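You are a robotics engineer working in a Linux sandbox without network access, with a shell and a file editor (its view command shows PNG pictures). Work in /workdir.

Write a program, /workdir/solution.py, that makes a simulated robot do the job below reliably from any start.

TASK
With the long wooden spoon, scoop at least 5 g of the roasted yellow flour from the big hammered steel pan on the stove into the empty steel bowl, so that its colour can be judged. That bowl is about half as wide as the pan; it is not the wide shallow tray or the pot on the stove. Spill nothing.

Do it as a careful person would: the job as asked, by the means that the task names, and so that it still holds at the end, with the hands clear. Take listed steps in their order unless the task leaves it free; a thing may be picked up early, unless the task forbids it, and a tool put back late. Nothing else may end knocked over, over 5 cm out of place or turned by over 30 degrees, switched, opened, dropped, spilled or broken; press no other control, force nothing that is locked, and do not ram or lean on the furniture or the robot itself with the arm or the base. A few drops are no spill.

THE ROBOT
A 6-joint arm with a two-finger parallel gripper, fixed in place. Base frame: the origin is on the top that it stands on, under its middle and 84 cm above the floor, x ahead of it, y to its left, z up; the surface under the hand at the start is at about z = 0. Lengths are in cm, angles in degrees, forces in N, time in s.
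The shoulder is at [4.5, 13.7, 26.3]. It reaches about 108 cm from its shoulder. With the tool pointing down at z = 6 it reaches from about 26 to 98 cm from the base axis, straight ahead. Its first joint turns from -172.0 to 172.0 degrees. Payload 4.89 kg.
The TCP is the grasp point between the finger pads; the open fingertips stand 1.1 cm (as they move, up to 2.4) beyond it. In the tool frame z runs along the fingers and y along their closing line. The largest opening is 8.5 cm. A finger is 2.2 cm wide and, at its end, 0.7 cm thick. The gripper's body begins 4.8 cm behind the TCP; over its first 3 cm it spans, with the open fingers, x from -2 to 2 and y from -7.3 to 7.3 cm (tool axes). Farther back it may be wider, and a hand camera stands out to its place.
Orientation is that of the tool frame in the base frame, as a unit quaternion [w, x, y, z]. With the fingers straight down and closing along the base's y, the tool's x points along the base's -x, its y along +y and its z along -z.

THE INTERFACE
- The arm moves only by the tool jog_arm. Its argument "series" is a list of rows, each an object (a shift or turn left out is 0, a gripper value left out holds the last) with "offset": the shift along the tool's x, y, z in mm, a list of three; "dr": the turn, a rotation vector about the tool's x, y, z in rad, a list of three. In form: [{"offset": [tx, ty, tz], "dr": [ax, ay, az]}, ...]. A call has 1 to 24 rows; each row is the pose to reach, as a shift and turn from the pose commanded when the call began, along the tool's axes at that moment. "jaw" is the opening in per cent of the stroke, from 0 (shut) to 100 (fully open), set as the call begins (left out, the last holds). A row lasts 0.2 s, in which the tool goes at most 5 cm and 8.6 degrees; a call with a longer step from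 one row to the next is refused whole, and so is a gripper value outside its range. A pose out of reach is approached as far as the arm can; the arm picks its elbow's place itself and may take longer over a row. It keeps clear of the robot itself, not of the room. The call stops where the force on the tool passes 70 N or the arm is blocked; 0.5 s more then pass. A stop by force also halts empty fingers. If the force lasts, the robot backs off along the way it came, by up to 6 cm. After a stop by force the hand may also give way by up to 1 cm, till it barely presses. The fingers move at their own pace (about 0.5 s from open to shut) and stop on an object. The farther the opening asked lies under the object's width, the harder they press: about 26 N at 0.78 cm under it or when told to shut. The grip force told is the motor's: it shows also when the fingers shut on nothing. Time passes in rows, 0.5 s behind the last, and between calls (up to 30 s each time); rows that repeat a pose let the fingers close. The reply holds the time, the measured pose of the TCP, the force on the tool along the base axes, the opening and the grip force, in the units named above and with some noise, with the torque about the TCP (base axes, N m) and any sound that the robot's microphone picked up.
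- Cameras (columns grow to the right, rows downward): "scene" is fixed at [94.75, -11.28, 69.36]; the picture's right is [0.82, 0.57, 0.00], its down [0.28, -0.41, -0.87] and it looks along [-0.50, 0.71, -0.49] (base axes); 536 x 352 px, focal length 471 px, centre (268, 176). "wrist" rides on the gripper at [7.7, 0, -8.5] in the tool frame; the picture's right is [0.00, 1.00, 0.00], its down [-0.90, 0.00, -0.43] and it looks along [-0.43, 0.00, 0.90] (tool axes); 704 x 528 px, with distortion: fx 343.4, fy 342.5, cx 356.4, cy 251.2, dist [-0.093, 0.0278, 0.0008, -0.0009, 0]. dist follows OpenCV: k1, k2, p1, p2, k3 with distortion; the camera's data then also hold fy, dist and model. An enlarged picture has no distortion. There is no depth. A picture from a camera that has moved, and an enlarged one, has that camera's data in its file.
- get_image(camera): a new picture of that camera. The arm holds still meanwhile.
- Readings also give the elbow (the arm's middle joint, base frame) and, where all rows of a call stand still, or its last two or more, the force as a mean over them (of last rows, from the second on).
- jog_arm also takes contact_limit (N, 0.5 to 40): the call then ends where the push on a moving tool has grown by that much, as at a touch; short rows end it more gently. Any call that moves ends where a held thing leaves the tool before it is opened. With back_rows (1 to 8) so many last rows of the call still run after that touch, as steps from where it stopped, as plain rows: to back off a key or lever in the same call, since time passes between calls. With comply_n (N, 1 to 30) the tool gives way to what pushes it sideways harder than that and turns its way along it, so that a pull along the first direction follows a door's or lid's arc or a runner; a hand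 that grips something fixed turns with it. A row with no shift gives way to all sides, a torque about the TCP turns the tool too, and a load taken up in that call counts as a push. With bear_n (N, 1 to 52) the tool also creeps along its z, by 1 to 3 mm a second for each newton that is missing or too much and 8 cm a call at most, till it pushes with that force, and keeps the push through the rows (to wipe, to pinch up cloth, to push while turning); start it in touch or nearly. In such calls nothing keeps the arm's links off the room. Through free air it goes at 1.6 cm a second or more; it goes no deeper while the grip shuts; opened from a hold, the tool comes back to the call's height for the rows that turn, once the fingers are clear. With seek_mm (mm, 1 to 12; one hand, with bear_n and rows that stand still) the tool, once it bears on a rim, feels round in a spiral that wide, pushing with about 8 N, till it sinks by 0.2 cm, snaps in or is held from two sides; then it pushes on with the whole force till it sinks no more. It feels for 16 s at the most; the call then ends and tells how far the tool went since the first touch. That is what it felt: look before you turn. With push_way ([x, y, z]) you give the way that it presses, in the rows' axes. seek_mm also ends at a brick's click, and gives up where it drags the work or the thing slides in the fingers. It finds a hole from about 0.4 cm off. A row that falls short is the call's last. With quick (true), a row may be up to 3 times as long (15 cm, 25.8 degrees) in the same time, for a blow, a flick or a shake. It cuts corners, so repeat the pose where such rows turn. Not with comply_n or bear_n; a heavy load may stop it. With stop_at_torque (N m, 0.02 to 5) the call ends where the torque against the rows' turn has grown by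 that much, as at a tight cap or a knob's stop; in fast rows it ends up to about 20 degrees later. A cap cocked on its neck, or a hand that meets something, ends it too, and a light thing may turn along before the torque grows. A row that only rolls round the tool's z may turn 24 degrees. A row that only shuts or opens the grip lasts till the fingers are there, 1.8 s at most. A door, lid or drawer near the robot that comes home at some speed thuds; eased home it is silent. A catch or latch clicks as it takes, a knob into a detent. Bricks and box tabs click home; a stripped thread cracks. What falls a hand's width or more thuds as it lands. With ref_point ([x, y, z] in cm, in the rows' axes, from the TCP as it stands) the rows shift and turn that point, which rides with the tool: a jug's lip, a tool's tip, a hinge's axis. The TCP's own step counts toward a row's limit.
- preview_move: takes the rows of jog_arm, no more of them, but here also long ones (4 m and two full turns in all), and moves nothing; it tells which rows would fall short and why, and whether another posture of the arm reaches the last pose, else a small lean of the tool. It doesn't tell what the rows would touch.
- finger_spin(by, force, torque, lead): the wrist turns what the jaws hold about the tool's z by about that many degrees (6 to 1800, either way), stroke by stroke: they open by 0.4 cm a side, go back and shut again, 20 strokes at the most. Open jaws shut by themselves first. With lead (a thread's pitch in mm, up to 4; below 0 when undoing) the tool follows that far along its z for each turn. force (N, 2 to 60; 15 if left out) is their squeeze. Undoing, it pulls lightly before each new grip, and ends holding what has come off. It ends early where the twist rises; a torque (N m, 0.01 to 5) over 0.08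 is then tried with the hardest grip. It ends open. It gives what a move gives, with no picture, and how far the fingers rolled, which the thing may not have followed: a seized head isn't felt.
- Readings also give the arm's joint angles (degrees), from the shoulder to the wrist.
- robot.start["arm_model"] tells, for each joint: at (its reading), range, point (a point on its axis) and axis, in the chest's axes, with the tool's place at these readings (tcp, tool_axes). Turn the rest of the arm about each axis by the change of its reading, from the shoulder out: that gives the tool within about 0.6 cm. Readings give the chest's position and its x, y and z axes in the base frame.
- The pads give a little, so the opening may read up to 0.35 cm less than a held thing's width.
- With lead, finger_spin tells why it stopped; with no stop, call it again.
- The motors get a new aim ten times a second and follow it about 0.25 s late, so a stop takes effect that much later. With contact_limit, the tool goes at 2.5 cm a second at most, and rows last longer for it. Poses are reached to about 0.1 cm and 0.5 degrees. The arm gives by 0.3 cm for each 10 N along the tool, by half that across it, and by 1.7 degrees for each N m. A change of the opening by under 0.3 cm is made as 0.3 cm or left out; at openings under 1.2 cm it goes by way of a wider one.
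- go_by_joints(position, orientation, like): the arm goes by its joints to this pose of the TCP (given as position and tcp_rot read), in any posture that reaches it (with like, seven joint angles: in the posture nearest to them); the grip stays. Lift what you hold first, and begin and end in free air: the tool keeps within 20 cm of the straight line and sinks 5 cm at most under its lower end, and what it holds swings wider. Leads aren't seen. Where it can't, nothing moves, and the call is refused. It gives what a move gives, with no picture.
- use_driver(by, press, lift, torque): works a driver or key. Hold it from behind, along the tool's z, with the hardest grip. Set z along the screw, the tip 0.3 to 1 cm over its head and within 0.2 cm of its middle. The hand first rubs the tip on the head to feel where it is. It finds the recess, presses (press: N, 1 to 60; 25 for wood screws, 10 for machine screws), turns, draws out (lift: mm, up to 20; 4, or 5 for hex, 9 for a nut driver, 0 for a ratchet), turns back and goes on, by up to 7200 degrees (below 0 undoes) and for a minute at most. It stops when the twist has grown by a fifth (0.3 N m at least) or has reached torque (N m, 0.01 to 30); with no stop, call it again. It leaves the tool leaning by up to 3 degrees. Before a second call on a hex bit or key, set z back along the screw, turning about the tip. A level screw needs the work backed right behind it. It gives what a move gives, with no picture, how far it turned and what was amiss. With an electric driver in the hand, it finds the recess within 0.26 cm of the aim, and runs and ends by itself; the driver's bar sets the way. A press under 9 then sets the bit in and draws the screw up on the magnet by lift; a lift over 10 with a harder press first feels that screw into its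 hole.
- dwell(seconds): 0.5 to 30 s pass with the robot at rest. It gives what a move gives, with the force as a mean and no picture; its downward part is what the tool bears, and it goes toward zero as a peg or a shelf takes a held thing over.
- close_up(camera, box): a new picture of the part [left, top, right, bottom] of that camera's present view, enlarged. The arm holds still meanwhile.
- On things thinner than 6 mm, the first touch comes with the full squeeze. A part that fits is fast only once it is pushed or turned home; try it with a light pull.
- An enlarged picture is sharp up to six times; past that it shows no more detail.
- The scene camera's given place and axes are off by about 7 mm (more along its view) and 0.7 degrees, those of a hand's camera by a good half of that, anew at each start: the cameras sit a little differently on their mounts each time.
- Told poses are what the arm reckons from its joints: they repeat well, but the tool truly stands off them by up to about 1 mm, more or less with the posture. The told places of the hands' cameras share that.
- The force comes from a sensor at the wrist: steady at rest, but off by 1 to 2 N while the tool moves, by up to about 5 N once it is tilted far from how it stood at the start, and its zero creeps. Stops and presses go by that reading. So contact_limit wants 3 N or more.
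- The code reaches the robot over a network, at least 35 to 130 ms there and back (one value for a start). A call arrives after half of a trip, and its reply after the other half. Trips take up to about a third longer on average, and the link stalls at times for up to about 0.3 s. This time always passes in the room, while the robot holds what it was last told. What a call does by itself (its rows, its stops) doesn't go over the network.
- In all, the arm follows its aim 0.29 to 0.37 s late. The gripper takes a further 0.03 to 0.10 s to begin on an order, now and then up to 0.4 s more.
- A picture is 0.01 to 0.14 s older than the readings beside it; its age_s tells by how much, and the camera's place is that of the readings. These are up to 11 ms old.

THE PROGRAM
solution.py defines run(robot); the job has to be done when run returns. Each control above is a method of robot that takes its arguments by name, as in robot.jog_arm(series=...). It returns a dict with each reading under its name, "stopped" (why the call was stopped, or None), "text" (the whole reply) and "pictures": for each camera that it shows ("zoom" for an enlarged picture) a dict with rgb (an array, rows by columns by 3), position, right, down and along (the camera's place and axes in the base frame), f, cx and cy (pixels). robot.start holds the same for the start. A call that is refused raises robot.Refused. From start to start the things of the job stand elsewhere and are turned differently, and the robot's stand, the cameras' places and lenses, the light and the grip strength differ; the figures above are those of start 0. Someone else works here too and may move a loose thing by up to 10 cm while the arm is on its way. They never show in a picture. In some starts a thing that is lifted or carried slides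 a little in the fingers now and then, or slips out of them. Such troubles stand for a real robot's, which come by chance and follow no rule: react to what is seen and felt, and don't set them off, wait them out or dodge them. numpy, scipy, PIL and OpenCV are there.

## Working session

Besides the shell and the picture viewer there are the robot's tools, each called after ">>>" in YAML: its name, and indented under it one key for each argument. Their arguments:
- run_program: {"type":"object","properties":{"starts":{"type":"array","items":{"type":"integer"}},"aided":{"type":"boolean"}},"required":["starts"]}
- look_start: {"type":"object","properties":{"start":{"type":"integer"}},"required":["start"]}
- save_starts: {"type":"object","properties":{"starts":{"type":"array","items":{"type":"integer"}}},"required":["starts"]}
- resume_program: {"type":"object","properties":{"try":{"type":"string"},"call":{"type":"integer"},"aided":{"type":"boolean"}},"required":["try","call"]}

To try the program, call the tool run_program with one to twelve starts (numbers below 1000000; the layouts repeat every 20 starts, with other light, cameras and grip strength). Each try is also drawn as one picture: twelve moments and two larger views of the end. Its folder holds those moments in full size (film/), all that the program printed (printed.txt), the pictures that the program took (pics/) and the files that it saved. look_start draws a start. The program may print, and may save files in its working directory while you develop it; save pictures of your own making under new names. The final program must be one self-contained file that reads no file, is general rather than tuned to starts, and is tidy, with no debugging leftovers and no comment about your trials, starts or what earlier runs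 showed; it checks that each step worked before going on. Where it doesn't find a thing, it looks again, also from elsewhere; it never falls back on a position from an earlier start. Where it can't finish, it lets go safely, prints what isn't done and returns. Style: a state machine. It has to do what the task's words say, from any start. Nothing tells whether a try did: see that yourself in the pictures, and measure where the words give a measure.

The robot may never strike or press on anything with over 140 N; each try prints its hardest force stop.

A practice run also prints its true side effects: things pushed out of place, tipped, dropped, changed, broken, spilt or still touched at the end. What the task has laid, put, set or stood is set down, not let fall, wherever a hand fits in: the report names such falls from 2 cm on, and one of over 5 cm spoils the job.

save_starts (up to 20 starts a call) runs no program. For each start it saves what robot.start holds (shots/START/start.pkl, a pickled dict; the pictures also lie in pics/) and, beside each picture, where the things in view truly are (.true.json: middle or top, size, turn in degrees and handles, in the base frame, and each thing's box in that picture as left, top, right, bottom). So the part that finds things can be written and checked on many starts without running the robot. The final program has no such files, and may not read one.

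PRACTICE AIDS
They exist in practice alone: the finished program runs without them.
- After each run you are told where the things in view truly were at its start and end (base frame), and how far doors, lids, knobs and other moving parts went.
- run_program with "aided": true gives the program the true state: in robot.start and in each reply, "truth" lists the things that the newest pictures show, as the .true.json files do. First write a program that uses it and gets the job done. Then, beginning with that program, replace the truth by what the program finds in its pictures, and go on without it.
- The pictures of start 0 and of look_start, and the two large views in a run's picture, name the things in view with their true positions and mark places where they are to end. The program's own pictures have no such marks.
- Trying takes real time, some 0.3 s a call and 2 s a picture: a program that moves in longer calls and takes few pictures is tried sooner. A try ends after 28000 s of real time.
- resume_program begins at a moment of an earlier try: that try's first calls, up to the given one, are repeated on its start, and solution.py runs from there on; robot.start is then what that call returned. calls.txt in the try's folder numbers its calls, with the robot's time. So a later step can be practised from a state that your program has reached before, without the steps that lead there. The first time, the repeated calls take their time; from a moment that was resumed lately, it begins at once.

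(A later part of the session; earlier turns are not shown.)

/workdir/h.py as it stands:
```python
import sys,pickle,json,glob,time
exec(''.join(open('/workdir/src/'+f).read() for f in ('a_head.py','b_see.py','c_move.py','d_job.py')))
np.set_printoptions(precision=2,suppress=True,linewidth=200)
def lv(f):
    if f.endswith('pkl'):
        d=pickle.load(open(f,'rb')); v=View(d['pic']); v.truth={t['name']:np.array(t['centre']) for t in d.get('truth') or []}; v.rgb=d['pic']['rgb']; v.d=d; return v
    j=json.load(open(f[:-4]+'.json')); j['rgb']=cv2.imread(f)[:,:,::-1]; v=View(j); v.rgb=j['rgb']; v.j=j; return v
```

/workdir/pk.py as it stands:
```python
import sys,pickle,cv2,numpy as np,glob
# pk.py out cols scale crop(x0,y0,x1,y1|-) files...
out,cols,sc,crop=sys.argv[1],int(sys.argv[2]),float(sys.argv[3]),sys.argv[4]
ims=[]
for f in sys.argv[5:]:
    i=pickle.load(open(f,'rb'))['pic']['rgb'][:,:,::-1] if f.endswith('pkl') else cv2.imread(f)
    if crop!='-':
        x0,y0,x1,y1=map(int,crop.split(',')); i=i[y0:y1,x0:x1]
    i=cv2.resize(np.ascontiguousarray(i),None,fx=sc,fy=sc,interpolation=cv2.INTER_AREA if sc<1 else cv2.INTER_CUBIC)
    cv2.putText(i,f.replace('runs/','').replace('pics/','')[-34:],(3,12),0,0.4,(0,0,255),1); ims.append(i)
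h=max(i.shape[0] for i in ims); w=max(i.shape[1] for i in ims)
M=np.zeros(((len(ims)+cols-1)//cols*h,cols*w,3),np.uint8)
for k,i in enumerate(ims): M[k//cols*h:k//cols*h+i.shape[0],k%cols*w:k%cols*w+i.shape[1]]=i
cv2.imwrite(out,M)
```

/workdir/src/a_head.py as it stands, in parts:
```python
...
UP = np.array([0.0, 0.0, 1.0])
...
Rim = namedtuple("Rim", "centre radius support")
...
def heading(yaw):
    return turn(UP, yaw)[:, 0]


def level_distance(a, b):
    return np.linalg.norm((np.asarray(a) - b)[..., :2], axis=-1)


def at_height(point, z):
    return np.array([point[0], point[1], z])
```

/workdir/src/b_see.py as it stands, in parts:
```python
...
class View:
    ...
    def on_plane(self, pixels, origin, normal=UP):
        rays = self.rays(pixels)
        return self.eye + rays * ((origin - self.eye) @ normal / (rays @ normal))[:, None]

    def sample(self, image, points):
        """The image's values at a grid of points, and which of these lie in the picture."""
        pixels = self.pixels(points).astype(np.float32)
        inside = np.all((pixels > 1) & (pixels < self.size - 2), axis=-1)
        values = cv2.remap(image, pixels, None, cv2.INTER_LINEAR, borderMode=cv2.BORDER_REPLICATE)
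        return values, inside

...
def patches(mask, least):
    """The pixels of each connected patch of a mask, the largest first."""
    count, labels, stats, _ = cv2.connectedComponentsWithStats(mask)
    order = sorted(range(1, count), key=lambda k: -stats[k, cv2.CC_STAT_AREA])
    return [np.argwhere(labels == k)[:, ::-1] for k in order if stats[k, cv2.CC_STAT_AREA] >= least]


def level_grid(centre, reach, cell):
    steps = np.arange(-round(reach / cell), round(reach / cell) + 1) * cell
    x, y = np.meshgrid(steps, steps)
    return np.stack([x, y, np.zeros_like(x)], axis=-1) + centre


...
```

>>> run_program:
  starts: [21,22,24,26]

```text
start 21: the program ran to its end; ended at 89 s after 51 calls; force stops 0; side effects: none; picture: runs/015_start21/film.png
truly, at the start (base frame, cm): wooden spoon middle [62.8, 48.3, 18.8], turned -26.0 degrees; hammered steel kadhai pan middle [55.0, 55.0, 16.1], turned 0.0 degrees; large steel bowl middle [25.0, 46.0, 3.0], turned 0.0 degrees; steel almond bowl middle [31.5, 21.5, 2.0], turned 0.0 degrees; pot tongs handle middle [54.1, 31.0, 1.3], turned to -6.0 degrees (shut -6.0, open 35.0); steel pot tongs middle [52.8, 28.6, 1.6], turned -119.0 degrees
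truly, at the end (base frame, cm): wooden spoon middle [63.0, 48.5, 19.0], turned -24.0 degrees; hammered steel kadhai pan middle [55.0, 55.0, 16.1], turned 0.0 degrees; large steel bowl middle [25.0, 46.0, 3.0], turned 0.0 degrees; dial middle [22.0, 77.0, 4.8], turned to 0.0 degrees (shut 0.0, open 355.0); kitchen timer middle [22.0, 77.0, 1.7], turned -12.0 degrees; black pan support middle [54.7, 54.2, 10.3], turned 36.0 degrees
truly, parts that move: pot tongs handle turns from -6 (shut) to 35 (open) degrees: -6 at the start, -6 to -6 on the way, -6 at the end; left gas knob turns from 0 (shut) to 180 (open) degrees: -0 at the start, -0 to -0 on the way, -0 at the end; dial turns from 0 (shut) to 355 (open) degrees: 0 at the start, 0 to 0 on the way, 0 at the end; middle gas knob turns from 0 (shut) to 180 (open) degrees: -0 at the start, -0 to -0 on the way, -0 at the end; right gas knob turns from 0 (shut) to 180 (open) degrees: -0 at the start, -0 to -0 on the way, -0 at the end; lighter plunger slides from 0 (shut) to 14 (open) mm: -0 at the start, -0 to -0 on the way, -0 at the end
done: flour covers 43 cm2 of the bowl's floor

start 22: the program ran to its end; ended at 85 s after 50 calls; force stops 0; side effects: none; picture: runs/015_start22/film.png
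truly, at the start (base frame, cm): wooden spoon middle [72.8, 48.3, 18.8], turned -26.0 degrees; hammered steel kadhai pan middle [65.0, 55.0, 16.1], turned 0.0 degrees; large steel bowl middle [35.0, 46.0, 3.0], turned 0.0 degrees
truly, at the end (base frame, cm): wooden spoon middle [72.5, 48.5, 18.9], turned -25.0 degrees; hammered steel kadhai pan middle [65.0, 55.0, 16.1], turned 0.0 degrees; large steel bowl middle [35.0, 46.0, 3.0], turned 0.0 degrees; dial middle [32.0, 77.0, 4.8], turned to 0.0 degrees (shut 0.0, open 355.0); kitchen timer middle [32.0, 77.0, 1.7], turned -12.0 degrees; black pan support middle [64.7, 54.2, 10.3], turned 36.0 degrees
truly, parts that move: pot tongs handle turns from -6 (shut) to 35 (open) degrees: -6 at the start, -6 to -6 on the way, -6 at the end; dial turns from 0 (shut) to 355 (open) degrees: 0 at the start, 0 to 0 on the way, 0 at the end; left gas knob turns from 0 (shut) to 180 (open) degrees: -0 at the start, -0 to -0 on the way, -0 at the end; middle gas knob turns from 0 (shut) to 180 (open) degrees: -0 at the start, -0 to -0 on the way, -0 at the end; right gas knob turns from 0 (shut) to 180 (open) degrees: -0 at the start, -0 to -0 on the way, -0 at the end; lighter plunger slides from 0 (shut) to 14 (open) mm: -0 at the start, -0 to -0 on the way, -0 at the end
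done: flour covers 49 cm2 of the bowl's floor

start 24: the program ran to its end; ended at 89 s after 51 calls; force stops 0; side effects: none; picture: runs/015_start24/film.png
truly, at the start (base frame, cm): wooden spoon middle [67.8, 48.3, 18.8], turned -26.0 degrees; hammered steel kadhai pan middle [60.0, 55.0, 16.1], turned 0.0 degrees; large steel bowl middle [30.0, 46.0, 3.0], turned 0.0 degrees; dial middle [27.0, 77.0, 4.8], turned to 0.0 degrees (shut 0.0, open 355.0); kitchen timer middle [27.0, 77.0, 1.7], turned -12.0 degrees; wide steel mixing tray middle [1.0, 74.0, 2.0], turned 0.0 degrees
truly, at the end (base frame, cm): wooden spoon middle [68.1, 48.4, 19.1], turned -26.0 degrees; hammered steel kadhai pan middle [60.0, 55.0, 16.1], turned 0.0 degrees; large steel bowl middle [30.0, 46.0, 3.0], turned 0.0 degrees; dial middle [27.0, 77.0, 4.8], turned to 0.0 degrees (shut 0.0, open 355.0); kitchen timer middle [27.0, 77.0, 1.7], turned -12.0 degrees; left brass burner middle [59.7, 54.2, 10.3], turned 0.0 degrees
truly, parts that move: dial turns from 0 (shut) to 355 (open) degrees: 0 at the start, 0 to 0 on the way, 0 at the end; left gas knob turns from 0 (shut) to 180 (open) degrees: -0 at the start, -0 to -0 on the way, -0 at the end; middle gas knob turns from 0 (shut) to 180 (open) degrees: -0 at the start, -0 to -0 on the way, -0 at the end; pot tongs handle turns from -6 (shut) to 35 (open) degrees: -6 at the start, -6 to -6 on the way, -6 at the end; right gas knob turns from 0 (shut) to 180 (open) degrees: -0 at the start, -0 to -0 on the way, -0 at the end
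done: flour covers 35 cm2 of the bowl's floor

start 26: the program ran to its end; ended at 82 s after 50 calls; force stops 0; side effects: none; picture: runs/015_start26/film.png
truly, at the start (base frame, cm): wooden spoon middle [72.8, 48.3, 18.8], turned -26.0 degrees; hammered steel kadhai pan middle [65.0, 55.0, 16.1], turned 0.0 degrees; large steel bowl middle [35.0, 46.0, 3.0], turned 0.0 degrees
truly, at the end (base frame, cm): wooden spoon middle [73.0, 48.3, 19.1], turned -25.0 degrees; hammered steel kadhai pan middle [65.0, 55.0, 16.1], turned 0.0 degrees; large steel bowl middle [35.0, 46.0, 3.0], turned 0.0 degrees; dial middle [32.0, 77.0, 4.8], turned to 0.0 degrees (shut 0.0, open 355.0); kitchen timer middle [32.0, 77.0, 1.7], turned -12.0 degrees; black pan support middle [64.7, 54.2, 10.3], turned 36.0 degrees
truly, parts that move: left gas knob turns from 0 (shut) to 180 (open) degrees: -0 at the start, -0 to -0 on the way, -0 at the end; pot tongs handle turns from -6 (shut) to 35 (open) degrees: -6 at the start, -6 to -6 on the way, -6 at the end; dial turns from 0 (shut) to 355 (open) degrees: 0 at the start, 0 to 0 on the way, 0 at the end; middle gas knob turns from 0 (shut) to 180 (open) degrees: -0 at the start, -0 to -0 on the way, -0 at the end; right gas knob turns from 0 (shut) to 180 (open) degrees: -0 at the start, -0 to -0 on the way, -0 at the end; lighter plunger slides from 0 (shut) to 14 (open) mm: -0 at the start, -0 to -0 on the way, -0 at the end
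done: flour covers 44 cm2 of the bowl's floor
```

```bash
cd /workdir; cp solution.py first_ok.py; cut -c1-200 runs/015_start21/log.txt; for s in 22 24 26; do grep -E 'find_spoon|line_up|^grip|STOP|>>|lay_back' runs/015_start$s/log.txt | cut -c1-200; done; ls runs/015_start21/pics/*.png | xargs -n1 basename | tr '\n' ' '; python pk.py v/a.png 6 0.31 - runs/015_start21/pics/*.png
```

```text
find_pan 8.8 Rim(centre=([55.12, 54.94, 20.03]), radius=(14.130272591037016), support=(0.95)) w 8.52 0.0 [0.3, 0.0, 0.7] [0.01, 0.05, 0.01]
find_bowl 17.2 Rim(centre=([25.12, 45.96,  5.93]), radius=(7.69249163554588), support=(0.9055555555555556)) w 8.52 0.1 [-0.4, -0.6, -1.1] [0.0, -0.04, 0.03]
find_spoon 25.9 Stance(head=([53.1 , 53.05, 14.66]), yaw=(-26.231444793239707), pitch=(22.182113171855317)) w 8.52 0.0 [-0.9, 0.2, 0.3] [-0.03, -0.11, -0.04]
plan 25.9 (([ -2.54,  17.48, 101.26,  28.75, -23.67,  67.83]), (-41.2314447932397), (20.5), Stance(head=([53.1 , 53.05, 24.03]), yaw=(-26.231444793239707), pitch=0)) w 8.52 0.0 [-0.9, 0.2, 0.3] [-0.03
line_up 33.3 Stance(head=([52.86, 53.17, 14.58]), yaw=(-26.231444793239675), pitch=(21.934571273285005)) w 4.28 0.0 [-1.8, -1.6, 2.2] [-0.33, 0.1, -0.04]
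approach 37.8  w 4.28 0.0 [-1.9, -1.8, 2.2] [-0.35, 0.08, -0.05]
check_hold 41.2 20.549924765233527 w 0.68 19.7 [-1.6, -1.7, 1.9] [-0.34, 0.03, -0.03]
grip 41.2  w 0.68 19.7 [-1.6, -1.7, 1.9] [-0.34, 0.03, -0.03]
check_hold 47.5 20.526982656454948 w 0.68 19.6 [-1.6, -1.0, 1.0] [-0.33, 0.0, -0.06]
scoop 47.5  w 0.68 19.6 [-1.6, -1.0, 1.0] [-0.33, 0.0, -0.06]
carry 53.0  w 0.68 19.8 [-1.4, -1.5, 1.3] [-0.41, 0.07, 0.09]
check_hold 53.0 20.474148881160907 w 0.68 19.8 [-1.4, -1.5, 1.3] [-0.41, 0.07, 0.09]
aim 53.0  w 0.68 19.8 [-1.4, -1.5, 1.3] [-0.41, 0.07, 0.09]
pour 61.3  w 0.68 19.7 [-1.4, -1.2, 1.9] [-0.33, 0.13, 0.08]
check_hold 65.3 20.55641255893752 w 0.68 20.0 [-1.7, -1.8, 1.1] [-0.29, 0.0, -0.02]
lay_back 82.2  w 4.28 0.0 [0.2, 0.2, 0.1] [-0.04, 0.02, 0.0]
find_bowl 87.6 Rim(centre=([25.13, 45.97,  6.  ]), radius=(7.691041331456389), support=(0.9166666666666666)) w 8.52 0.0 [-0.8, 0.0, -0.7] [-0.06, -0.1, 0.07]
find_spoon 23.3 Stance(head=([62.71, 53.27, 14.41]), yaw=(-26.296891296470367), pitch=(22.255799942780417)) w 8.52 0.2 [-1.5, 1.5, 0.5] [-0.2, -0.17, -0.1]
line_up 31.5 Stance(head=([62.86, 53.19, 14.36]), yaw=(-26.296891296470392), pitch=(22.06286104989048)) w 4.32 0.0 [-5.7, 6.3, 0.2] [0.02, 0.04, -1.13]
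grip 39.1  w 0.69 25.6 [-6.6, 7.0, 2.0] [0.11, 0.02, -1.18]
lay_back 78.8  w 4.29 0.0 [-0.6, 0.4, -0.8] [-0.03, -0.07, 0.0]
find_spoon 26.1 Stance(head=([57.66, 53.09, 14.43]), yaw=(-25.838972572615678), pitch=(22.321861055562973)) w 8.51 0.0 [-1.5, 0.7, -0.1] [-0.07, -0.22, -0.12]
line_up 35.0 Stance(head=([58.19, 52.84, 14.44]), yaw=(-25.83897257261568), pitch=(22.32002569836265)) w 4.28 0.1 [-3.7, 3.0, 0.3] [-0.06, -0.08, -0.76]
grip 42.5  w 0.69 26.0 [-4.7, 3.9, 2.8] [0.01, -0.05, -0.86]
lay_back 82.1  w 4.28 0.0 [-0.5, -0.5, -0.5] [0.05, -0.09, 0.0]
find_spoon 22.1 Stance(head=([62.82, 53.45, 14.5 ]), yaw=(-26.251296068654018), pitch=(22.225324450988214)) w 8.53 0.1 [-0.1, -0.7, 0.1] [0.11, -0.01, 0.02]
line_up 29.3 Stance(head=([62.72, 53.5 , 14.51]), yaw=(-26.25129606865405), pitch=(21.404086704064863)) w 4.32 0.1 [1.2, -2.5, 0.9] [-0.05, 0.06, 0.29]
grip 36.8  w 0.68 22.5 [0.4, -1.5, 3.6] [-0.07, 0.09, 0.27]
lay_back 75.5  w 4.29 0.1 [0.0, 0.0, -0.4] [0.0, 0.0, 0.01]
000_scene.png 000_wrist.png 001_scene.png 005_wrist.png 007_wrist.png 010_wrist.png 012_wrist.png 014_wrist.png 015_zoom.png 018_wrist.png 021_wrist.png 023_wrist.png 028_wrist.png 033_wrist.png 037_wrist.png 040_zoom.png 041_wrist.png 047_wrist.png 053_wrist.png 061_wrist.png 063_wrist.png 064_zoom.png 
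```

View /workdir/v/a.png

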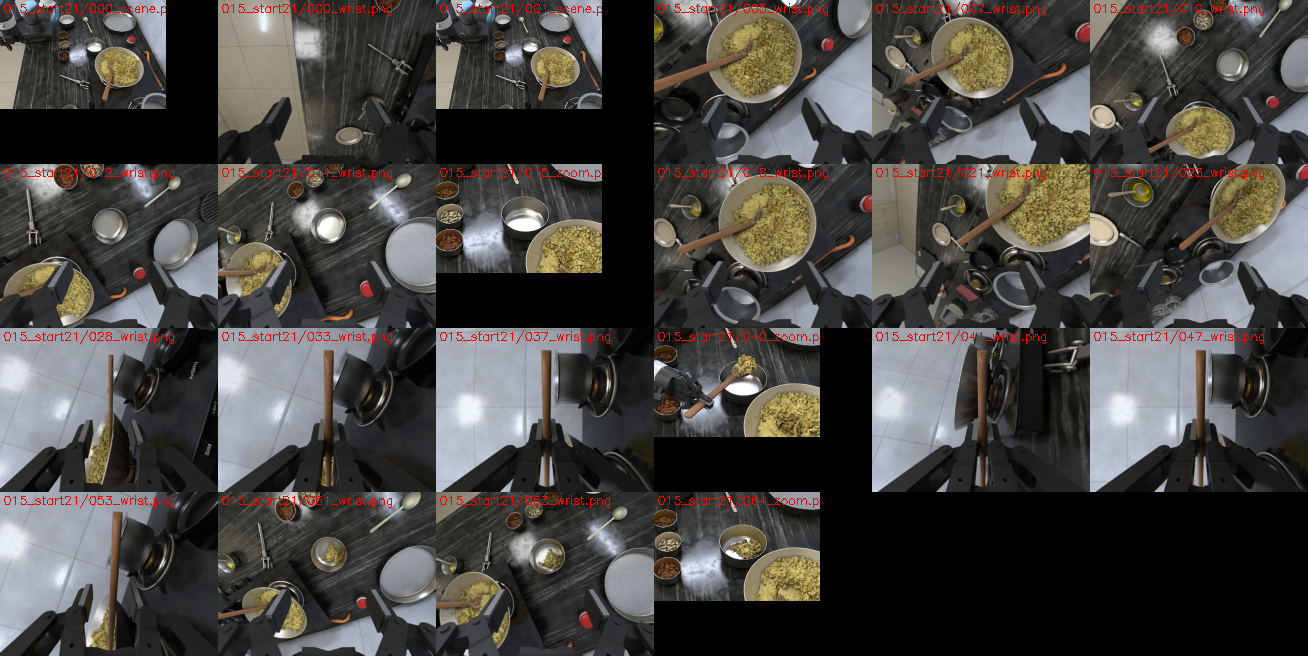

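>>> run_program:
  starts: [40,41,42,43,44,45,46,47,48,49,50,51]

```text
start 40: the program ran to its end; ended at 84 s after 50 calls; force stops 0; side effects: none; picture: runs/016_start40/film.png
truly, at the start (base frame, cm): wooden spoon middle [72.8, 48.3, 18.8], turned -26.0 degrees; hammered steel kadhai pan middle [65.0, 55.0, 16.1], turned 0.0 degrees; large steel bowl middle [35.0, 46.0, 3.0], turned 0.0 degrees; steel almond bowl middle [41.5, 21.5, 2.0], turned 0.0 degrees; steel cashew bowl middle [30.5, 22.0, 2.0], turned 0.0 degrees
truly, at the end (base frame, cm): wooden spoon middle [73.1, 48.4, 19.0], turned -24.0 degrees; hammered steel kadhai pan middle [65.0, 55.0, 16.1], turned 0.0 degrees; large steel bowl middle [35.0, 46.0, 3.0], turned 0.0 degrees; dial middle [32.0, 77.0, 4.8], turned to 0.0 degrees (shut 0.0, open 355.0); left brass burner middle [64.7, 54.2, 10.3], turned 0.0 degrees; black pan support middle [64.7, 54.2, 10.3], turned 36.0 degrees; kitchen timer middle [32.0, 77.0, 1.7], turned -12.0 degrees
truly, parts that move: left gas knob turns from 0 (shut) to 180 (open) degrees: -0 at the start, -0 to -0 on the way, -0 at the end; pot tongs handle turns from -6 (shut) to 35 (open) degrees: -6 at the start, -6 to -6 on the way, -6 at the end; dial turns from 0 (shut) to 355 (open) degrees: 0 at the start, 0 to 0 on the way, 0 at the end; middle gas knob turns from 0 (shut) to 180 (open) degrees: -0 at the start, -0 to -0 on the way, -0 at the end; right gas knob turns from 0 (shut) to 180 (open) degrees: -0 at the start, -0 to -0 on the way, -0 at the end; lighter plunger slides from 0 (shut) to 14 (open) mm: -0 at the start, -0 to -0 on the way, -0 at the end
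done: flour covers 46 cm2 of the bowl's floor

start 41: the program ran to its end; ended at 86 s after 50 calls; force stops 0; side effects: none; picture: runs/016_start41/film.png
truly, at the start (base frame, cm): wooden spoon middle [62.8, 48.3, 18.8], turned -26.0 degrees; hammered steel kadhai pan middle [55.0, 55.0, 16.1], turned 0.0 degrees; large steel bowl middle [25.0, 46.0, 3.0], turned 0.0 degrees; big steel spoon middle [-6.0, 44.3, 0.2], turned 12.0 degrees
truly, at the end (base frame, cm): wooden spoon middle [63.0, 48.2, 19.1], turned -24.0 degrees; hammered steel kadhai pan middle [55.0, 55.0, 16.1], turned 0.0 degrees; large steel bowl middle [25.0, 46.0, 3.0], turned 0.0 degrees
truly, parts that move: left gas knob turns from 0 (shut) to 180 (open) degrees: -0 at the start, -0 to -0 on the way, -0 at the end; pot tongs handle turns from -6 (shut) to 35 (open) degrees: -6 at the start, -6 to -6 on the way, -6 at the end; dial turns from 0 (shut) to 355 (open) degrees: 0 at the start, 0 to 0 on the way, 0 at the end; middle gas knob turns from 0 (shut) to 180 (open) degrees: -0 at the start, -0 to -0 on the way, -0 at the end; right gas knob turns from 0 (shut) to 180 (open) degrees: -0 at the start, -0 to -0 on the way, -0 at the end; lighter plunger slides from 0 (shut) to 14 (open) mm: -0 at the start, -0 to -0 on the way, -0 at the end
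done: flour covers 43 cm2 of the bowl's floor

start 42: the program ran to its end; ended at 89 s after 51 calls; force stops 0; side effects: none; picture: runs/016_start42/film.png
truly, at the start (base frame, cm): wooden spoon middle [72.8, 48.3, 18.8], turned -26.0 degrees; hammered steel kadhai pan middle [65.0, 55.0, 16.1], turned 0.0 degrees; large steel bowl middle [35.0, 46.0, 3.0], turned 0.0 degrees; big steel spoon middle [4.0, 44.3, 0.2], turned 12.0 degrees; steel sugar bowl middle [1.0, 25.0, 3.1], turned 0.0 degrees; steel raisin bowl middle [19.5, 21.0, 2.0], turned 0.0 degrees; wide steel mixing tray middle [6.0, 74.0, 2.0], turned 0.0 degrees
truly, at the end (base frame, cm): wooden spoon middle [73.0, 48.4, 19.1], turned -25.0 degrees; hammered steel kadhai pan middle [65.0, 55.0, 16.1], turned 0.0 degrees; large steel bowl middle [35.0, 46.0, 3.0], turned 0.0 degrees; dial middle [32.0, 77.0, 4.8], turned to 0.0 degrees (shut 0.0, open 355.0); left brass burner middle [64.7, 54.2, 10.3], turned 0.0 degrees; black pan support middle [64.7, 54.2, 10.3], turned 36.0 degrees; kitchen timer middle [32.0, 77.0, 1.7], turned -12.0 degrees
truly, parts that move: left gas knob turns from 0 (shut) to 180 (open) degrees: -0 at the start, -0 to -0 on the way, -0 at the end; pot tongs handle turns from -6 (shut) to 35 (open) degrees: -6 at the start, -6 to -6 on the way, -6 at the end; dial turns from 0 (shut) to 355 (open) degrees: 0 at the start, 0 to 0 on the way, 0 at the end; middle gas knob turns from 0 (shut) to 180 (open) degrees: -0 at the start, -0 to -0 on the way, -0 at the end; right gas knob turns from 0 (shut) to 180 (open) degrees: -0 at the start, -0 to -0 on the way, -0 at the end
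done: flour covers 43 cm2 of the bowl's floor

start 43: the program ran to its end; ended at 83 s after 51 calls; force stops 0; side effects: none; picture: runs/016_start43/film.png
truly, at the start (base frame, cm): wooden spoon middle [67.8, 48.3, 18.8], turned -26.0 degrees; hammered steel kadhai pan middle [60.0, 55.0, 16.1], turned 0.0 degrees; large steel bowl middle [30.0, 46.0, 3.0], turned 0.0 degrees; left brass burner middle [59.7, 54.2, 10.3], turned 0.0 degrees; black pan support middle [59.7, 54.2, 10.3], turned 36.0 degrees; pot tongs handle middle [59.1, 31.0, 1.3], turned to -6.0 degrees (shut -6.0, open 35.0); steel pot tongs middle [57.8, 28.6, 1.6], turned -119.0 degrees; steel almond bowl middle [36.5, 21.5, 2.0], turned 0.0 degrees; steel cashew bowl middle [25.5, 22.0, 2.0], turned 0.0 degrees; left gas knob middle [76.7, 37.7, 4.9], turned to -0.0 degrees (shut 0.0, open 180.0)
truly, at the end (base frame, cm): wooden spoon middle [68.0, 48.4, 19.1], turned -24.0 degrees; hammered steel kadhai pan middle [60.0, 55.0, 16.1], turned 0.0 degrees; large steel bowl middle [30.0, 46.0, 3.0], turned 0.0 degrees
truly, parts that move: pot tongs handle turns from -6 (shut) to 35 (open) degrees: -6 at the start, -6 to -6 on the way, -6 at the end; left gas knob turns from 0 (shut) to 180 (open) degrees: -0 at the start, -0 to -0 on the way, -0 at the end; dial turns from 0 (shut) to 355 (open) degrees: 0 at the start, 0 to 0 on the way, 0 at the end; middle gas knob turns from 0 (shut) to 180 (open) degrees: -0 at the start, -0 to -0 on the way, -0 at the end; right gas knob turns from 0 (shut) to 180 (open) degrees: -0 at the start, -0 to -0 on the way, -0 at the end; lighter plunger slides from 0 (shut) to 14 (open) mm: -0 at the start, -0 to -0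 on the way, -0 at the end
done: flour covers 42 cm2 of the bowl's floor

start 44: the program ran to its end; ended at 83 s after 51 calls; force stops 0; side effects: none; picture: runs/016_start44/film.png
truly, at the start (base frame, cm): wooden spoon middle [67.8, 48.3, 18.8], turned -26.0 degrees; hammered steel kadhai pan middle [60.0, 55.0, 16.1], turned 0.0 degrees; large steel bowl middle [30.0, 46.0, 3.0], turned 0.0 degrees; pot tongs handle middle [59.1, 31.0, 1.3], turned to -6.0 degrees (shut -6.0, open 35.0); steel pot tongs middle [57.8, 28.6, 1.6], turned -119.0 degrees; black pan support middle [59.7, 54.2, 10.3], turned 36.0 degrees; left gas knob middle [76.7, 37.7, 4.9], turned to -0.0 degrees (shut 0.0, open 180.0); steel almond bowl middle [36.5, 21.5, 2.0], turned 0.0 degrees; steel ghee spoon middle [82.0, 21.1, 3.5], turned -50.0 degrees; steel ghee bowl middle [80.3, 23.9, 2.4], turned 0.0 degrees
truly, at the end (base frame, cm): wooden spoon middle [67.8, 48.6, 19.1], turned -27.0 degrees; hammered steel kadhai pan middle [60.0, 55.0, 16.1], turned 0.0 degrees; large steel bowl middle [30.0, 46.0, 3.0], turned 0.0 degrees; dial middle [27.0, 77.0, 4.8], turned to 0.0 degrees (shut 0.0, open 355.0); black pan support middle [59.7, 54.2, 10.3], turned 36.0 degrees
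truly, parts that move: pot tongs handle turns from -6 (shut) to 35 (open) degrees: -6 at the start, -6 to -6 on the way, -6 at the end; left gas knob turns from 0 (shut) to 180 (open) degrees: -0 at the start, -0 to -0 on the way, -0 at the end; middle gas knob turns from 0 (shut) to 180 (open) degrees: -0 at the start, -0 to -0 on the way, -0 at the end; dial turns from 0 (shut) to 355 (open) degrees: 0 at the start, 0 to 0 on the way, 0 at the end; right gas knob turns from 0 (shut) to 180 (open) degrees: -0 at the start, -0 to -0 on the way, -0 at the end; lighter plunger slides from 0 (shut) to 14 (open) mm: -0 at the start, -0 to -0 on the way, -0 at the end
done: flour covers 46 cm2 of the bowl's floor

start 45: the program ran to its end; ended at 87 s after 50 calls; force stops 0; side effects: none; picture: runs/016_start45/film.png
truly, at the start (base frame, cm): wooden spoon middle [72.8, 48.3, 18.8], turned -26.0 degrees; hammered steel kadhai pan middle [65.0, 55.0, 16.1], turned 0.0 degrees; large steel bowl middle [35.0, 46.0, 3.0], turned 0.0 degrees; big steel spoon middle [4.0, 44.3, 0.2], turned 12.0 degrees
truly, at the end (base frame, cm): wooden spoon middle [73.1, 48.4, 19.0], turned -26.0 degrees; hammered steel kadhai pan middle [65.0, 55.0, 16.1], turned 0.0 degrees; large steel bowl middle [35.0, 46.0, 3.0], turned 0.0 degrees
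truly, parts that move: pot tongs handle turns from -6 (shut) to 35 (open) degrees: -6 at the start, -6 to -6 on the way, -6 at the end; dial turns from 0 (shut) to 355 (open) degrees: 0 at the start, 0 to 0 on the way, 0 at the end; left gas knob turns from 0 (shut) to 180 (open) degrees: -0 at the start, -0 to -0 on the way, -0 at the end; middle gas knob turns from 0 (shut) to 180 (open) degrees: -0 at the start, -0 to -0 on the way, -0 at the end; right gas knob turns from 0 (shut) to 180 (open) degrees: -0 at the start, -0 to -0 on the way, -0 at the end; lighter plunger slides from 0 (shut) to 14 (open) mm: -0 at the start, -0 to -0 on the way, -0 at the end
done: flour covers 47 cm2 of the bowl's floor

start 46: the program ran to its end; ended at 84 s after 51 calls; force stops 0; side effects: none; picture: runs/016_start46/film.png
truly, at the start (base frame, cm): wooden spoon middle [72.8, 48.3, 18.8], turned -26.0 degrees; hammered steel kadhai pan middle [65.0, 55.0, 16.1], turned 0.0 degrees; large steel bowl middle [35.0, 46.0, 3.0], turned 0.0 degrees; black pan support middle [64.7, 54.2, 10.3], turned 36.0 degrees; steel almond bowl middle [41.5, 21.5, 2.0], turned 0.0 degrees; pot tongs handle middle [64.1, 31.0, 1.3], turned to -6.0 degrees (shut -6.0, open 35.0); steel pot tongs middle [62.8, 28.6, 1.6], turned -119.0 degrees; steel cashew bowl middle [30.5, 22.0, 2.0], turned 0.0 degrees
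truly, at the end (base frame, cm): wooden spoon middle [73.2, 48.2, 19.1], turned -26.0 degrees; hammered steel kadhai pan middle [65.0, 55.0, 16.1], turned 0.0 degrees; large steel bowl middle [35.0, 46.0, 3.0], turned 0.0 degrees
truly, parts that move: pot tongs handle turns from -6 (shut) to 35 (open) degrees: -6 at the start, -6 to -6 on the way, -6 at the end; left gas knob turns from 0 (shut) to 180 (open) degrees: -0 at the start, -0 to -0 on the way, -0 at the end; dial turns from 0 (shut) to 355 (open) degrees: 0 at the start, 0 to 0 on the way, 0 at the end; middle gas knob turns from 0 (shut) to 180 (open) degrees: -0 at the start, -0 to -0 on the way, -0 at the end; right gas knob turns from 0 (shut) to 180 (open) degrees: -0 at the start, -0 to -0 on the way, -0 at the end
done: flour covers 50 cm2 of the bowl's floor

start 47: the program ran to its end; ended at 86 s after 50 calls; force stops 0; side effects: none; picture: runs/016_start47/film.png
truly, at the start (base frame, cm): wooden spoon middle [72.8, 48.3, 18.8], turned -26.0 degrees; hammered steel kadhai pan middle [65.0, 55.0, 16.1], turned 0.0 degrees; large steel bowl middle [35.0, 46.0, 3.0], turned 0.0 degrees; steel almond bowl middle [41.5, 21.5, 2.0], turned 0.0 degrees; steel cashew bowl middle [30.5, 22.0, 2.0], turned 0.0 degrees; black pan support middle [64.7, 54.2, 10.3], turned 36.0 degrees; pot tongs handle middle [64.1, 31.0, 1.3], turned to -6.0 degrees (shut -6.0, open 35.0); steel pot tongs middle [62.8, 28.6, 1.6], turned -119.0 degrees
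truly, at the end (base frame, cm): wooden spoon middle [73.2, 48.3, 19.0], turned -24.0 degrees; hammered steel kadhai pan middle [65.0, 55.0, 16.1], turned 0.0 degrees; large steel bowl middle [35.0, 46.0, 3.0], turned 0.0 degrees
truly, parts that move: pot tongs handle turns from -6 (shut) to 35 (open) degrees: -6 at the start, -6 to -6 on the way, -6 at the end; left gas knob turns from 0 (shut) to 180 (open) degrees: -0 at the start, -0 to -0 on the way, -0 at the end; dial turns from 0 (shut) to 355 (open) degrees: 0 at the start, 0 to 0 on the way, 0 at the end; middle gas knob turns from 0 (shut) to 180 (open) degrees: -0 at the start, -0 to -0 on the way, -0 at the end; right gas knob turns from 0 (shut) to 180 (open) degrees: -0 at the start, -0 to -0 on the way, -0 at the end; lighter plunger slides from 0 (shut) to 14 (open) mm: -0 at the start, -0 to -0 on the way, -0 at the end
done: flour covers 42 cm2 of the bowl's floor

start 48: the program ran to its end; ended at 82 s after 50 calls; force stops 0; side effects: none; picture: runs/016_start48/film.png
truly, at the start (base frame, cm): wooden spoon middle [72.8, 48.3, 18.8], turned -26.0 degrees; hammered steel kadhai pan middle [65.0, 55.0, 16.1], turned 0.0 degrees; large steel bowl middle [35.0, 46.0, 3.0], turned 0.0 degrees; steel cashew bowl middle [30.5, 22.0, 2.0], turned 0.0 degrees
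truly, at the end (base frame, cm): wooden spoon middle [73.1, 48.5, 19.1], turned -25.0 degrees; hammered steel kadhai pan middle [65.0, 55.0, 16.1], turned 0.0 degrees; large steel bowl middle [35.0, 46.0, 3.0], turned 0.0 degrees; dial middle [32.0, 77.0, 4.8], turned to 0.0 degrees (shut 0.0, open 355.0); black pan support middle [64.7, 54.2, 10.3], turned 36.0 degrees; kitchen timer middle [32.0, 77.0, 1.7], turned -12.0 degrees
truly, parts that move: left gas knob turns from 0 (shut) to 180 (open) degrees: -0 at the start, -0 to -0 on the way, -0 at the end; pot tongs handle turns from -6 (shut) to 35 (open) degrees: -6 at the start, -6 to -6 on the way, -6 at the end; dial turns from 0 (shut) to 355 (open) degrees: 0 at the start, 0 to 0 on the way, 0 at the end; middle gas knob turns from 0 (shut) to 180 (open) degrees: -0 at the start, -0 to -0 on the way, -0 at the end; right gas knob turns from 0 (shut) to 180 (open) degrees: -0 at the start, -0 to -0 on the way, -0 at the end; lighter plunger slides from 0 (shut) to 14 (open) mm: -0 at the start, -0 to -0 on the way, -0 at the end
done: flour covers 46 cm2 of the bowl's floor

start 49: the program ran to its end; ended at 82 s after 50 calls; force stops 0; side effects: none; picture: runs/016_start49/film.png
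truly, at the start (base frame, cm): wooden spoon middle [72.8, 48.3, 18.8], turned -26.0 degrees; hammered steel kadhai pan middle [65.0, 55.0, 16.1], turned 0.0 degrees; large steel bowl middle [35.0, 46.0, 3.0], turned 0.0 degrees
truly, at the end (base frame, cm): wooden spoon middle [73.2, 48.0, 19.2], turned -26.0 degrees; hammered steel kadhai pan middle [65.0, 55.0, 16.1], turned 0.0 degrees; large steel bowl middle [35.0, 46.0, 3.0], turned 0.0 degrees
truly, parts that move: left gas knob turns from 0 (shut) to 180 (open) degrees: -0 at the start, -0 to -0 on the way, -0 at the end; dial turns from 0 (shut) to 355 (open) degrees: 0 at the start, 0 to 0 on the way, 0 at the end; middle gas knob turns from 0 (shut) to 180 (open) degrees: -0 at the start, -0 to -0 on the way, -0 at the end; pot tongs handle turns from -6 (shut) to 35 (open) degrees: -6 at the start, -6 to -6 on the way, -6 at the end; right gas knob turns from 0 (shut) to 180 (open) degrees: -0 at the start, -0 to -0 on the way, -0 at the end; lighter plunger slides from 0 (shut) to 14 (open) mm: -0 at the start, -0 to -0 on the way, -0 at the end
done: flour covers 54 cm2 of the bowl's floor

start 50: the program ran to its end; ended at 90 s after 51 calls; force stops 0; side effects: none; picture: runs/016_start50/film.png
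truly, at the start (base frame, cm): wooden spoon middle [72.8, 48.3, 18.8], turned -26.0 degrees; hammered steel kadhai pan middle [65.0, 55.0, 16.1], turned 0.0 degrees; large steel bowl middle [35.0, 46.0, 3.0], turned 0.0 degrees; steel almond bowl middle [41.5, 21.5, 2.0], turned 0.0 degrees; pot tongs handle middle [64.1, 31.0, 1.3], turned to -6.0 degrees (shut -6.0, open 35.0); steel pot tongs middle [62.8, 28.6, 1.6], turned -119.0 degrees
truly, at the end (base frame, cm): wooden spoon middle [73.4, 48.2, 19.2], turned -25.0 degrees; hammered steel kadhai pan middle [65.0, 55.0, 16.1], turned 0.0 degrees; large steel bowl middle [35.0, 46.0, 3.0], turned 0.0 degrees; dial middle [32.0, 77.0, 4.8], turned to 0.0 degrees (shut 0.0, open 355.0); black pan support middle [64.7, 54.2, 10.3], turned 36.0 degrees; kitchen timer middle [32.0, 77.0, 1.7], turned -12.0 degrees
truly, parts that move: pot tongs handle turns from -6 (shut) to 35 (open) degrees: -6 at the start, -6 to -6 on the way, -6 at the end; left gas knob turns from 0 (shut) to 180 (open) degrees: -0 at the start, -0 to -0 on the way, -0 at the end; dial turns from 0 (shut) to 355 (open) degrees: 0 at the start, 0 to 0 on the way, 0 at the end; middle gas knob turns from 0 (shut) to 180 (open) degrees: -0 at the start, -0 to -0 on the way, -0 at the end; right gas knob turns from 0 (shut) to 180 (open) degrees: -0 at the start, -0 to -0 on the way, -0 at the end; lighter plunger slides from 0 (shut) to 14 (open) mm: -0 at the start, -0 to -0 on the way, -0 at the end
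done: flour covers 44 cm2 of the bowl's floor

start 51: the program ran to its end; ended at 83 s after 51 calls; force stops 0; side effects: none; picture: runs/016_start51/film.png
truly, at the start (base frame, cm): wooden spoon middle [72.8, 48.3, 18.8], turned -26.0 degrees; hammered steel kadhai pan middle [65.0, 55.0, 16.1], turned 0.0 degrees; large steel bowl middle [35.0, 46.0, 3.0], turned 0.0 degrees; dial middle [32.0, 77.0, 4.8], turned to 0.0 degrees (shut 0.0, open 355.0); black pan support middle [64.7, 54.2, 10.3], turned 36.0 degrees; kitchen timer middle [32.0, 77.0, 1.7], turned -12.0 degrees
truly, at the end (base frame, cm): wooden spoon middle [73.0, 48.3, 19.1], turned -25.0 degrees; hammered steel kadhai pan middle [65.0, 55.0, 16.1], turned 0.0 degrees; large steel bowl middle [35.0, 46.0, 3.0], turned 0.0 degrees
truly, parts that move: dial turns from 0 (shut) to 355 (open) degrees: 0 at the start, 0 to 0 on the way, 0 at the end; pot tongs handle turns from -6 (shut) to 35 (open) degrees: -6 at the start, -6 to -6 on the way, -6 at the end; left gas knob turns from 0 (shut) to 180 (open) degrees: -0 at the start, -0 to -0 on the way, -0 at the end; middle gas knob turns from 0 (shut) to 180 (open) degrees: -0 at the start, -0 to -0 on the way, -0 at the end; right gas knob turns from 0 (shut) to 180 (open) degrees: -0 at the start, -0 to -0 on the way, -0 at the end
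done: flour covers 45 cm2 of the bowl's floor
```

```bash
cd /workdir; for d in runs/015_* runs/016_*; do echo $d $(grep '^grip' $d/log.txt | awk '{print $5}') $(grep check_hold $d/log.txt | awk '{printf "%.2f ",$3}') $(grep -c -E 'STOP|>>' $d/log.txt); done; python pk.py v/a.png 6 0.41 - $(for d in runs/015_* runs/016_*; do ls $d/pics/*zoom.png | sed -n '2p;3p'; done)
```

```text
runs/015_start21 19.7 20.55 20.53 20.47 20.56 0
runs/015_start22 25.6 20.64 21.35 21.26 22.25 0
runs/015_start24 26.0 20.59 20.59 20.29 20.32 0
runs/015_start26 22.5 20.62 20.61 20.55 20.63 0
runs/016_start40 26.8 20.60 20.59 20.55 20.60 0
runs/016_start41 40.2 20.59 20.60 20.58 20.80 0
runs/016_start42 35.1 20.65 20.64 20.02 20.55 0
runs/016_start43 42.2 20.64 21.22 21.18 20.58 0
runs/016_start44 29.2 20.60 20.86 20.27 20.31 0
runs/016_start45 39.2 20.61 20.59 20.16 20.43 0
runs/016_start46 35.9 20.56 20.54 20.51 20.54 0
runs/016_start47 34.9 20.64 20.61 20.56 20.62 0
runs/016_start48 34.5 20.55 20.54 20.49 20.56 0
runs/016_start49 22.8 20.58 20.53 20.46 20.60 0
runs/016_start50 41.5 20.56 20.94 20.93 20.89 0
runs/016_start51 35.2 20.47 20.51 20.45 20.48 0
```

View /workdir/v/a.png

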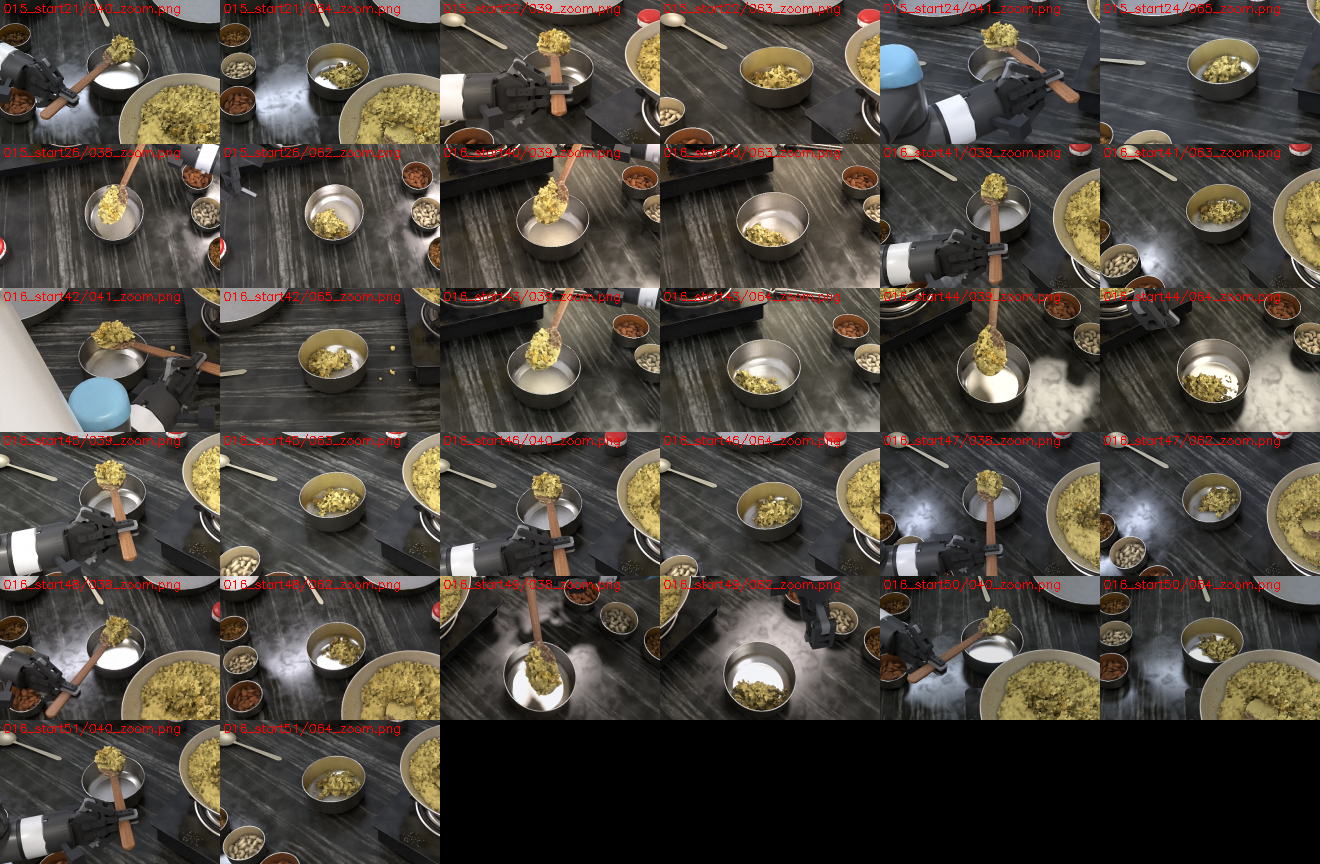

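```bash
cd /workdir; cat > crumbs.py <<'E'
from h import *
def crumbs(v,pan,bowl):
    m=cv2.inRange(v.hsv,(17,70,70),(36,255,255))//255; out=[]
    for px in patches(m,2):
        if len(px)>400: continue
        c=px.mean(0); P=v.on_plane([c],0.2*UP)[0]
        if level_distance(v.on_plane([c],pan)[0],pan)<15 or level_distance(v.on_plane([c],bowl)[0],bowl)<8.3: continue
        dx=bowl[0]-35
        if not(10+dx<P[0]<75+dx and 30<P[1]<72): continue
        x,y=c.astype(int); 
        if np.median(v.grey[max(0,y-9):y+10,max(0,x-9):x+10])>110: continue
        out.append((round(P[0]-dx),round(P[1]),round(len(px)*(np.linalg.norm(P-v.eye)/v.focal[0])**2,2).item()))
    return out
for d in sys.argv[1:]:
    f=sorted(glob.glob(d+'/pics/*wrist.png')); z=sorted(glob.glob(d+'/pics/*zoom.png'))
    import re
    L=open(d+'/log.txt').read()
    g=lambda k:np.array([float(x) for x in re.search(k+r' \S+ Rim\(centre=\(\[(.*?)\]',L).group(1).split(',')])
    pan,bowl=g('find_pan'),g('find_bowl')
    print(d[5:],[crumbs(lv(k),pan,bowl) for k in f[-2:]])
E
python crumbs.py runs/015_* runs/016_*; python pk.py v/a.png 2 1.2 - runs/016_start42/pics/{041,065}_zoom.png
```

```text
015_start21 [[(72, 49, 0.08)], []]
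015_start22 [[(75, 46, 0.08)], []]
015_start24 [[], []]
015_start26 [[], []]
016_start40 [[], []]
016_start41 [[], [(71, 48, 0.16)]]
016_start42 [[(48, 45, 1.33), (49, 52, 1.25), (45, 43, 0.51), (52, 42, 0.19), (70, 34, 0.08)], [(48, 45, 1.54), (49, 52, 1.22), (45, 43, 0.48), (52, 42, 0.1), (69, 31, 0.08)]]
016_start43 [[], []]
016_start44 [[], []]
016_start45 [[], [(72, 46, 0.33), (71, 46, 0.16)]]
016_start46 [[], [(72, 47, 0.33), (72, 49, 0.12), (70, 47, 0.08), (73, 46, 0.08), (72, 48, 0.08)]]
016_start47 [[], []]
016_start48 [[], []]
016_start49 [[], []]
016_start50 [[], []]
016_start51 [[], []]
```

View /workdir/v/a.png

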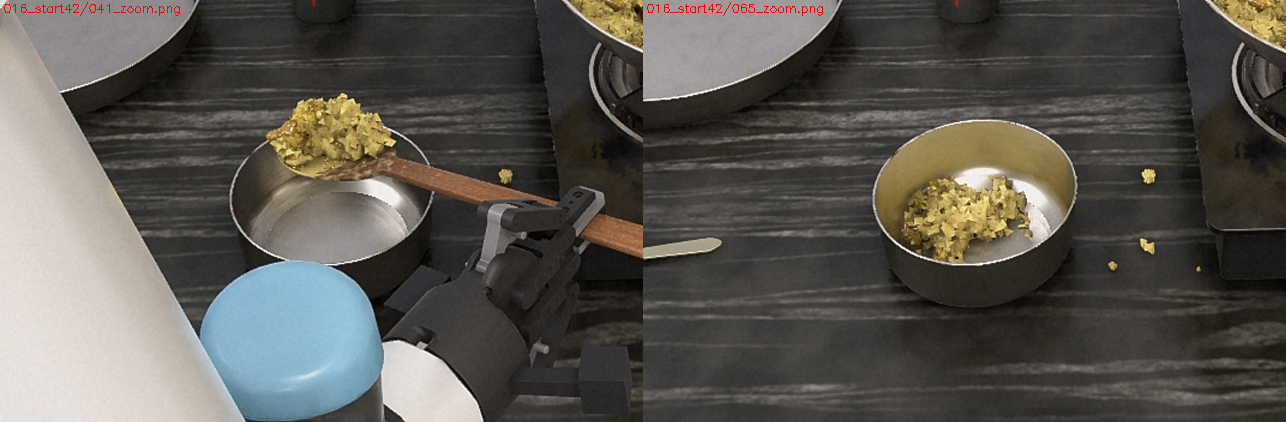

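```bash
cd /workdir; cat >> src/b_see.py <<'E'

def flour_level(views, pan, spot):
    """The height of the flour's surface round a spot, where the two views' textures match best."""
    grains = [cv2.GaussianBlur(view.grey, (0, 0), 1.5) - cv2.GaussianBlur(view.grey, (0, 0), 10) for view in views]
    heights = pan.centre[2] + np.arange(-8, 2, 0.1)
    match = []
    for height in heights:
        grid = level_grid(at_height(spot, height), 2.0, 0.1)
        a, b = (view.sample(grain, grid)[0].ravel() for view, grain in zip(views, grains))
        match.append(np.corrcoef(a, b)[0, 1])
    return heights[np.argmax(match)], max(match)

E
cat > t2.py <<'E'
from h import *
import re
for n,d in enumerate(sorted(glob.glob('runs/01[56]_*'))):
    f=sorted(glob.glob(d+'/pics/*wrist.png')); L=open(d+'/log.txt').read()
    g=lambda k:np.array([float(x) for x in re.search(k+r' \S+ Rim\(centre=\(\[(.*?)\]',L).group(1).split(',')])
    pan=Rim(g('find_pan'),14,1); vs=[lv(k) for k in f[1:3]]
    u,v=heading(-26),heading(64)
    if n==0:
        for b in range(-8,10,2): print(b,' '.join('%4.1f/%1.0f'%(z,m*10) for z,m in (flour_level(vs,pan,pan.centre+a*u+b*v) for a in range(-9,10,2))))
    print(d[5:],[np.round(flour_level(vs,pan,pan.centre+a*u+b*v),2).tolist() for a,b in ((0,4),(-3,4),(2,4),(0,6))])
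E
python t2.py
```

```text
-8 19.9/6 17.5/6 17.3/6 16.6/5 15.8/7 15.5/7 15.7/9 15.9/8 16.1/7 19.9/8
-6 18.0/5 17.3/6 17.0/6 16.7/4 15.0/8 15.0/8 15.7/8 15.9/8 16.2/6 16.6/5
-4 17.9/6 17.1/6 16.9/8 14.9/5 14.9/7 15.1/8 16.3/8 15.8/8 16.0/8 21.1/6
-2 18.3/4 17.1/7 17.0/7 16.9/6 18.0/5 16.3/5 16.8/8 16.7/9 16.4/9 16.8/9
0 17.7/6 17.2/7 17.0/7 17.7/6 17.9/7 17.9/6 16.8/5 16.7/8 16.8/9 16.9/9
2 17.7/8 17.4/7 17.1/7 17.3/7 17.8/6 17.9/6 17.1/4 16.7/7 16.8/8 16.9/8
4 18.1/8 17.5/8 17.3/6 17.2/6 17.7/6 17.9/7 17.9/4 16.8/6 16.8/6 16.8/7
6 18.2/7 18.0/7 17.8/7 17.5/6 17.8/5 18.2/7 18.1/6 18.0/6 17.2/6 17.0/6
8 18.7/5 18.3/5 18.0/8 17.9/8 18.3/6 18.6/8 18.6/5 18.4/5 17.9/6 20.0/8
015_start21 [[17.83, 0.65], [17.23, 0.59], [17.93, 0.57], [18.13, 0.57]]
015_start22 [[18.16, 0.56], [17.06, 0.68], [18.16, 0.47], [18.36, 0.65]]
015_start24 [[17.79, 0.6], [17.19, 0.66], [17.69, 0.51], [18.89, 0.47]]
015_start26 [[18.03, 0.69], [17.23, 0.55], [18.13, 0.59], [18.53, 0.63]]
016_start40 [[18.09, 0.64], [17.29, 0.52], [17.99, 0.64], [18.79, 0.48]]
016_start41 [[17.8, 0.68], [17.1, 0.58], [17.9, 0.57], [17.9, 0.49]]
016_start42 [[17.65, 0.6], [17.05, 0.66], [17.85, 0.59], [18.05, 0.53]]
016_start43 [[17.9, 0.67], [17.0, 0.56], [17.9, 0.64], [18.3, 0.49]]
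016_start44 [[17.81, 0.6], [17.11, 0.6], [17.91, 0.66], [18.81, 0.44]]
016_start45 [[17.86, 0.68], [16.86, 0.55], [17.86, 0.55], [18.66, 0.59]]
016_start46 [[18.3, 0.55], [17.3, 0.49], [18.3, 0.55], [19.0, 0.53]]
016_start47 [[18.01, 0.62], [17.21, 0.61], [18.01, 0.54], [18.61, 0.59]]
016_start48 [[17.79, 0.6], [16.79, 0.4], [17.69, 0.66], [18.49, 0.56]]
016_start49 [[17.46, 0.74], [16.96, 0.62], [17.56, 0.67], [17.56, 0.7]]
016_start50 [[17.51, 0.63], [17.21, 0.58], [17.71, 0.54], [18.51, 0.61]]
016_start51 [[17.96, 0.54], [17.36, 0.55], [17.86, 0.38], [18.96, 0.6]]
```

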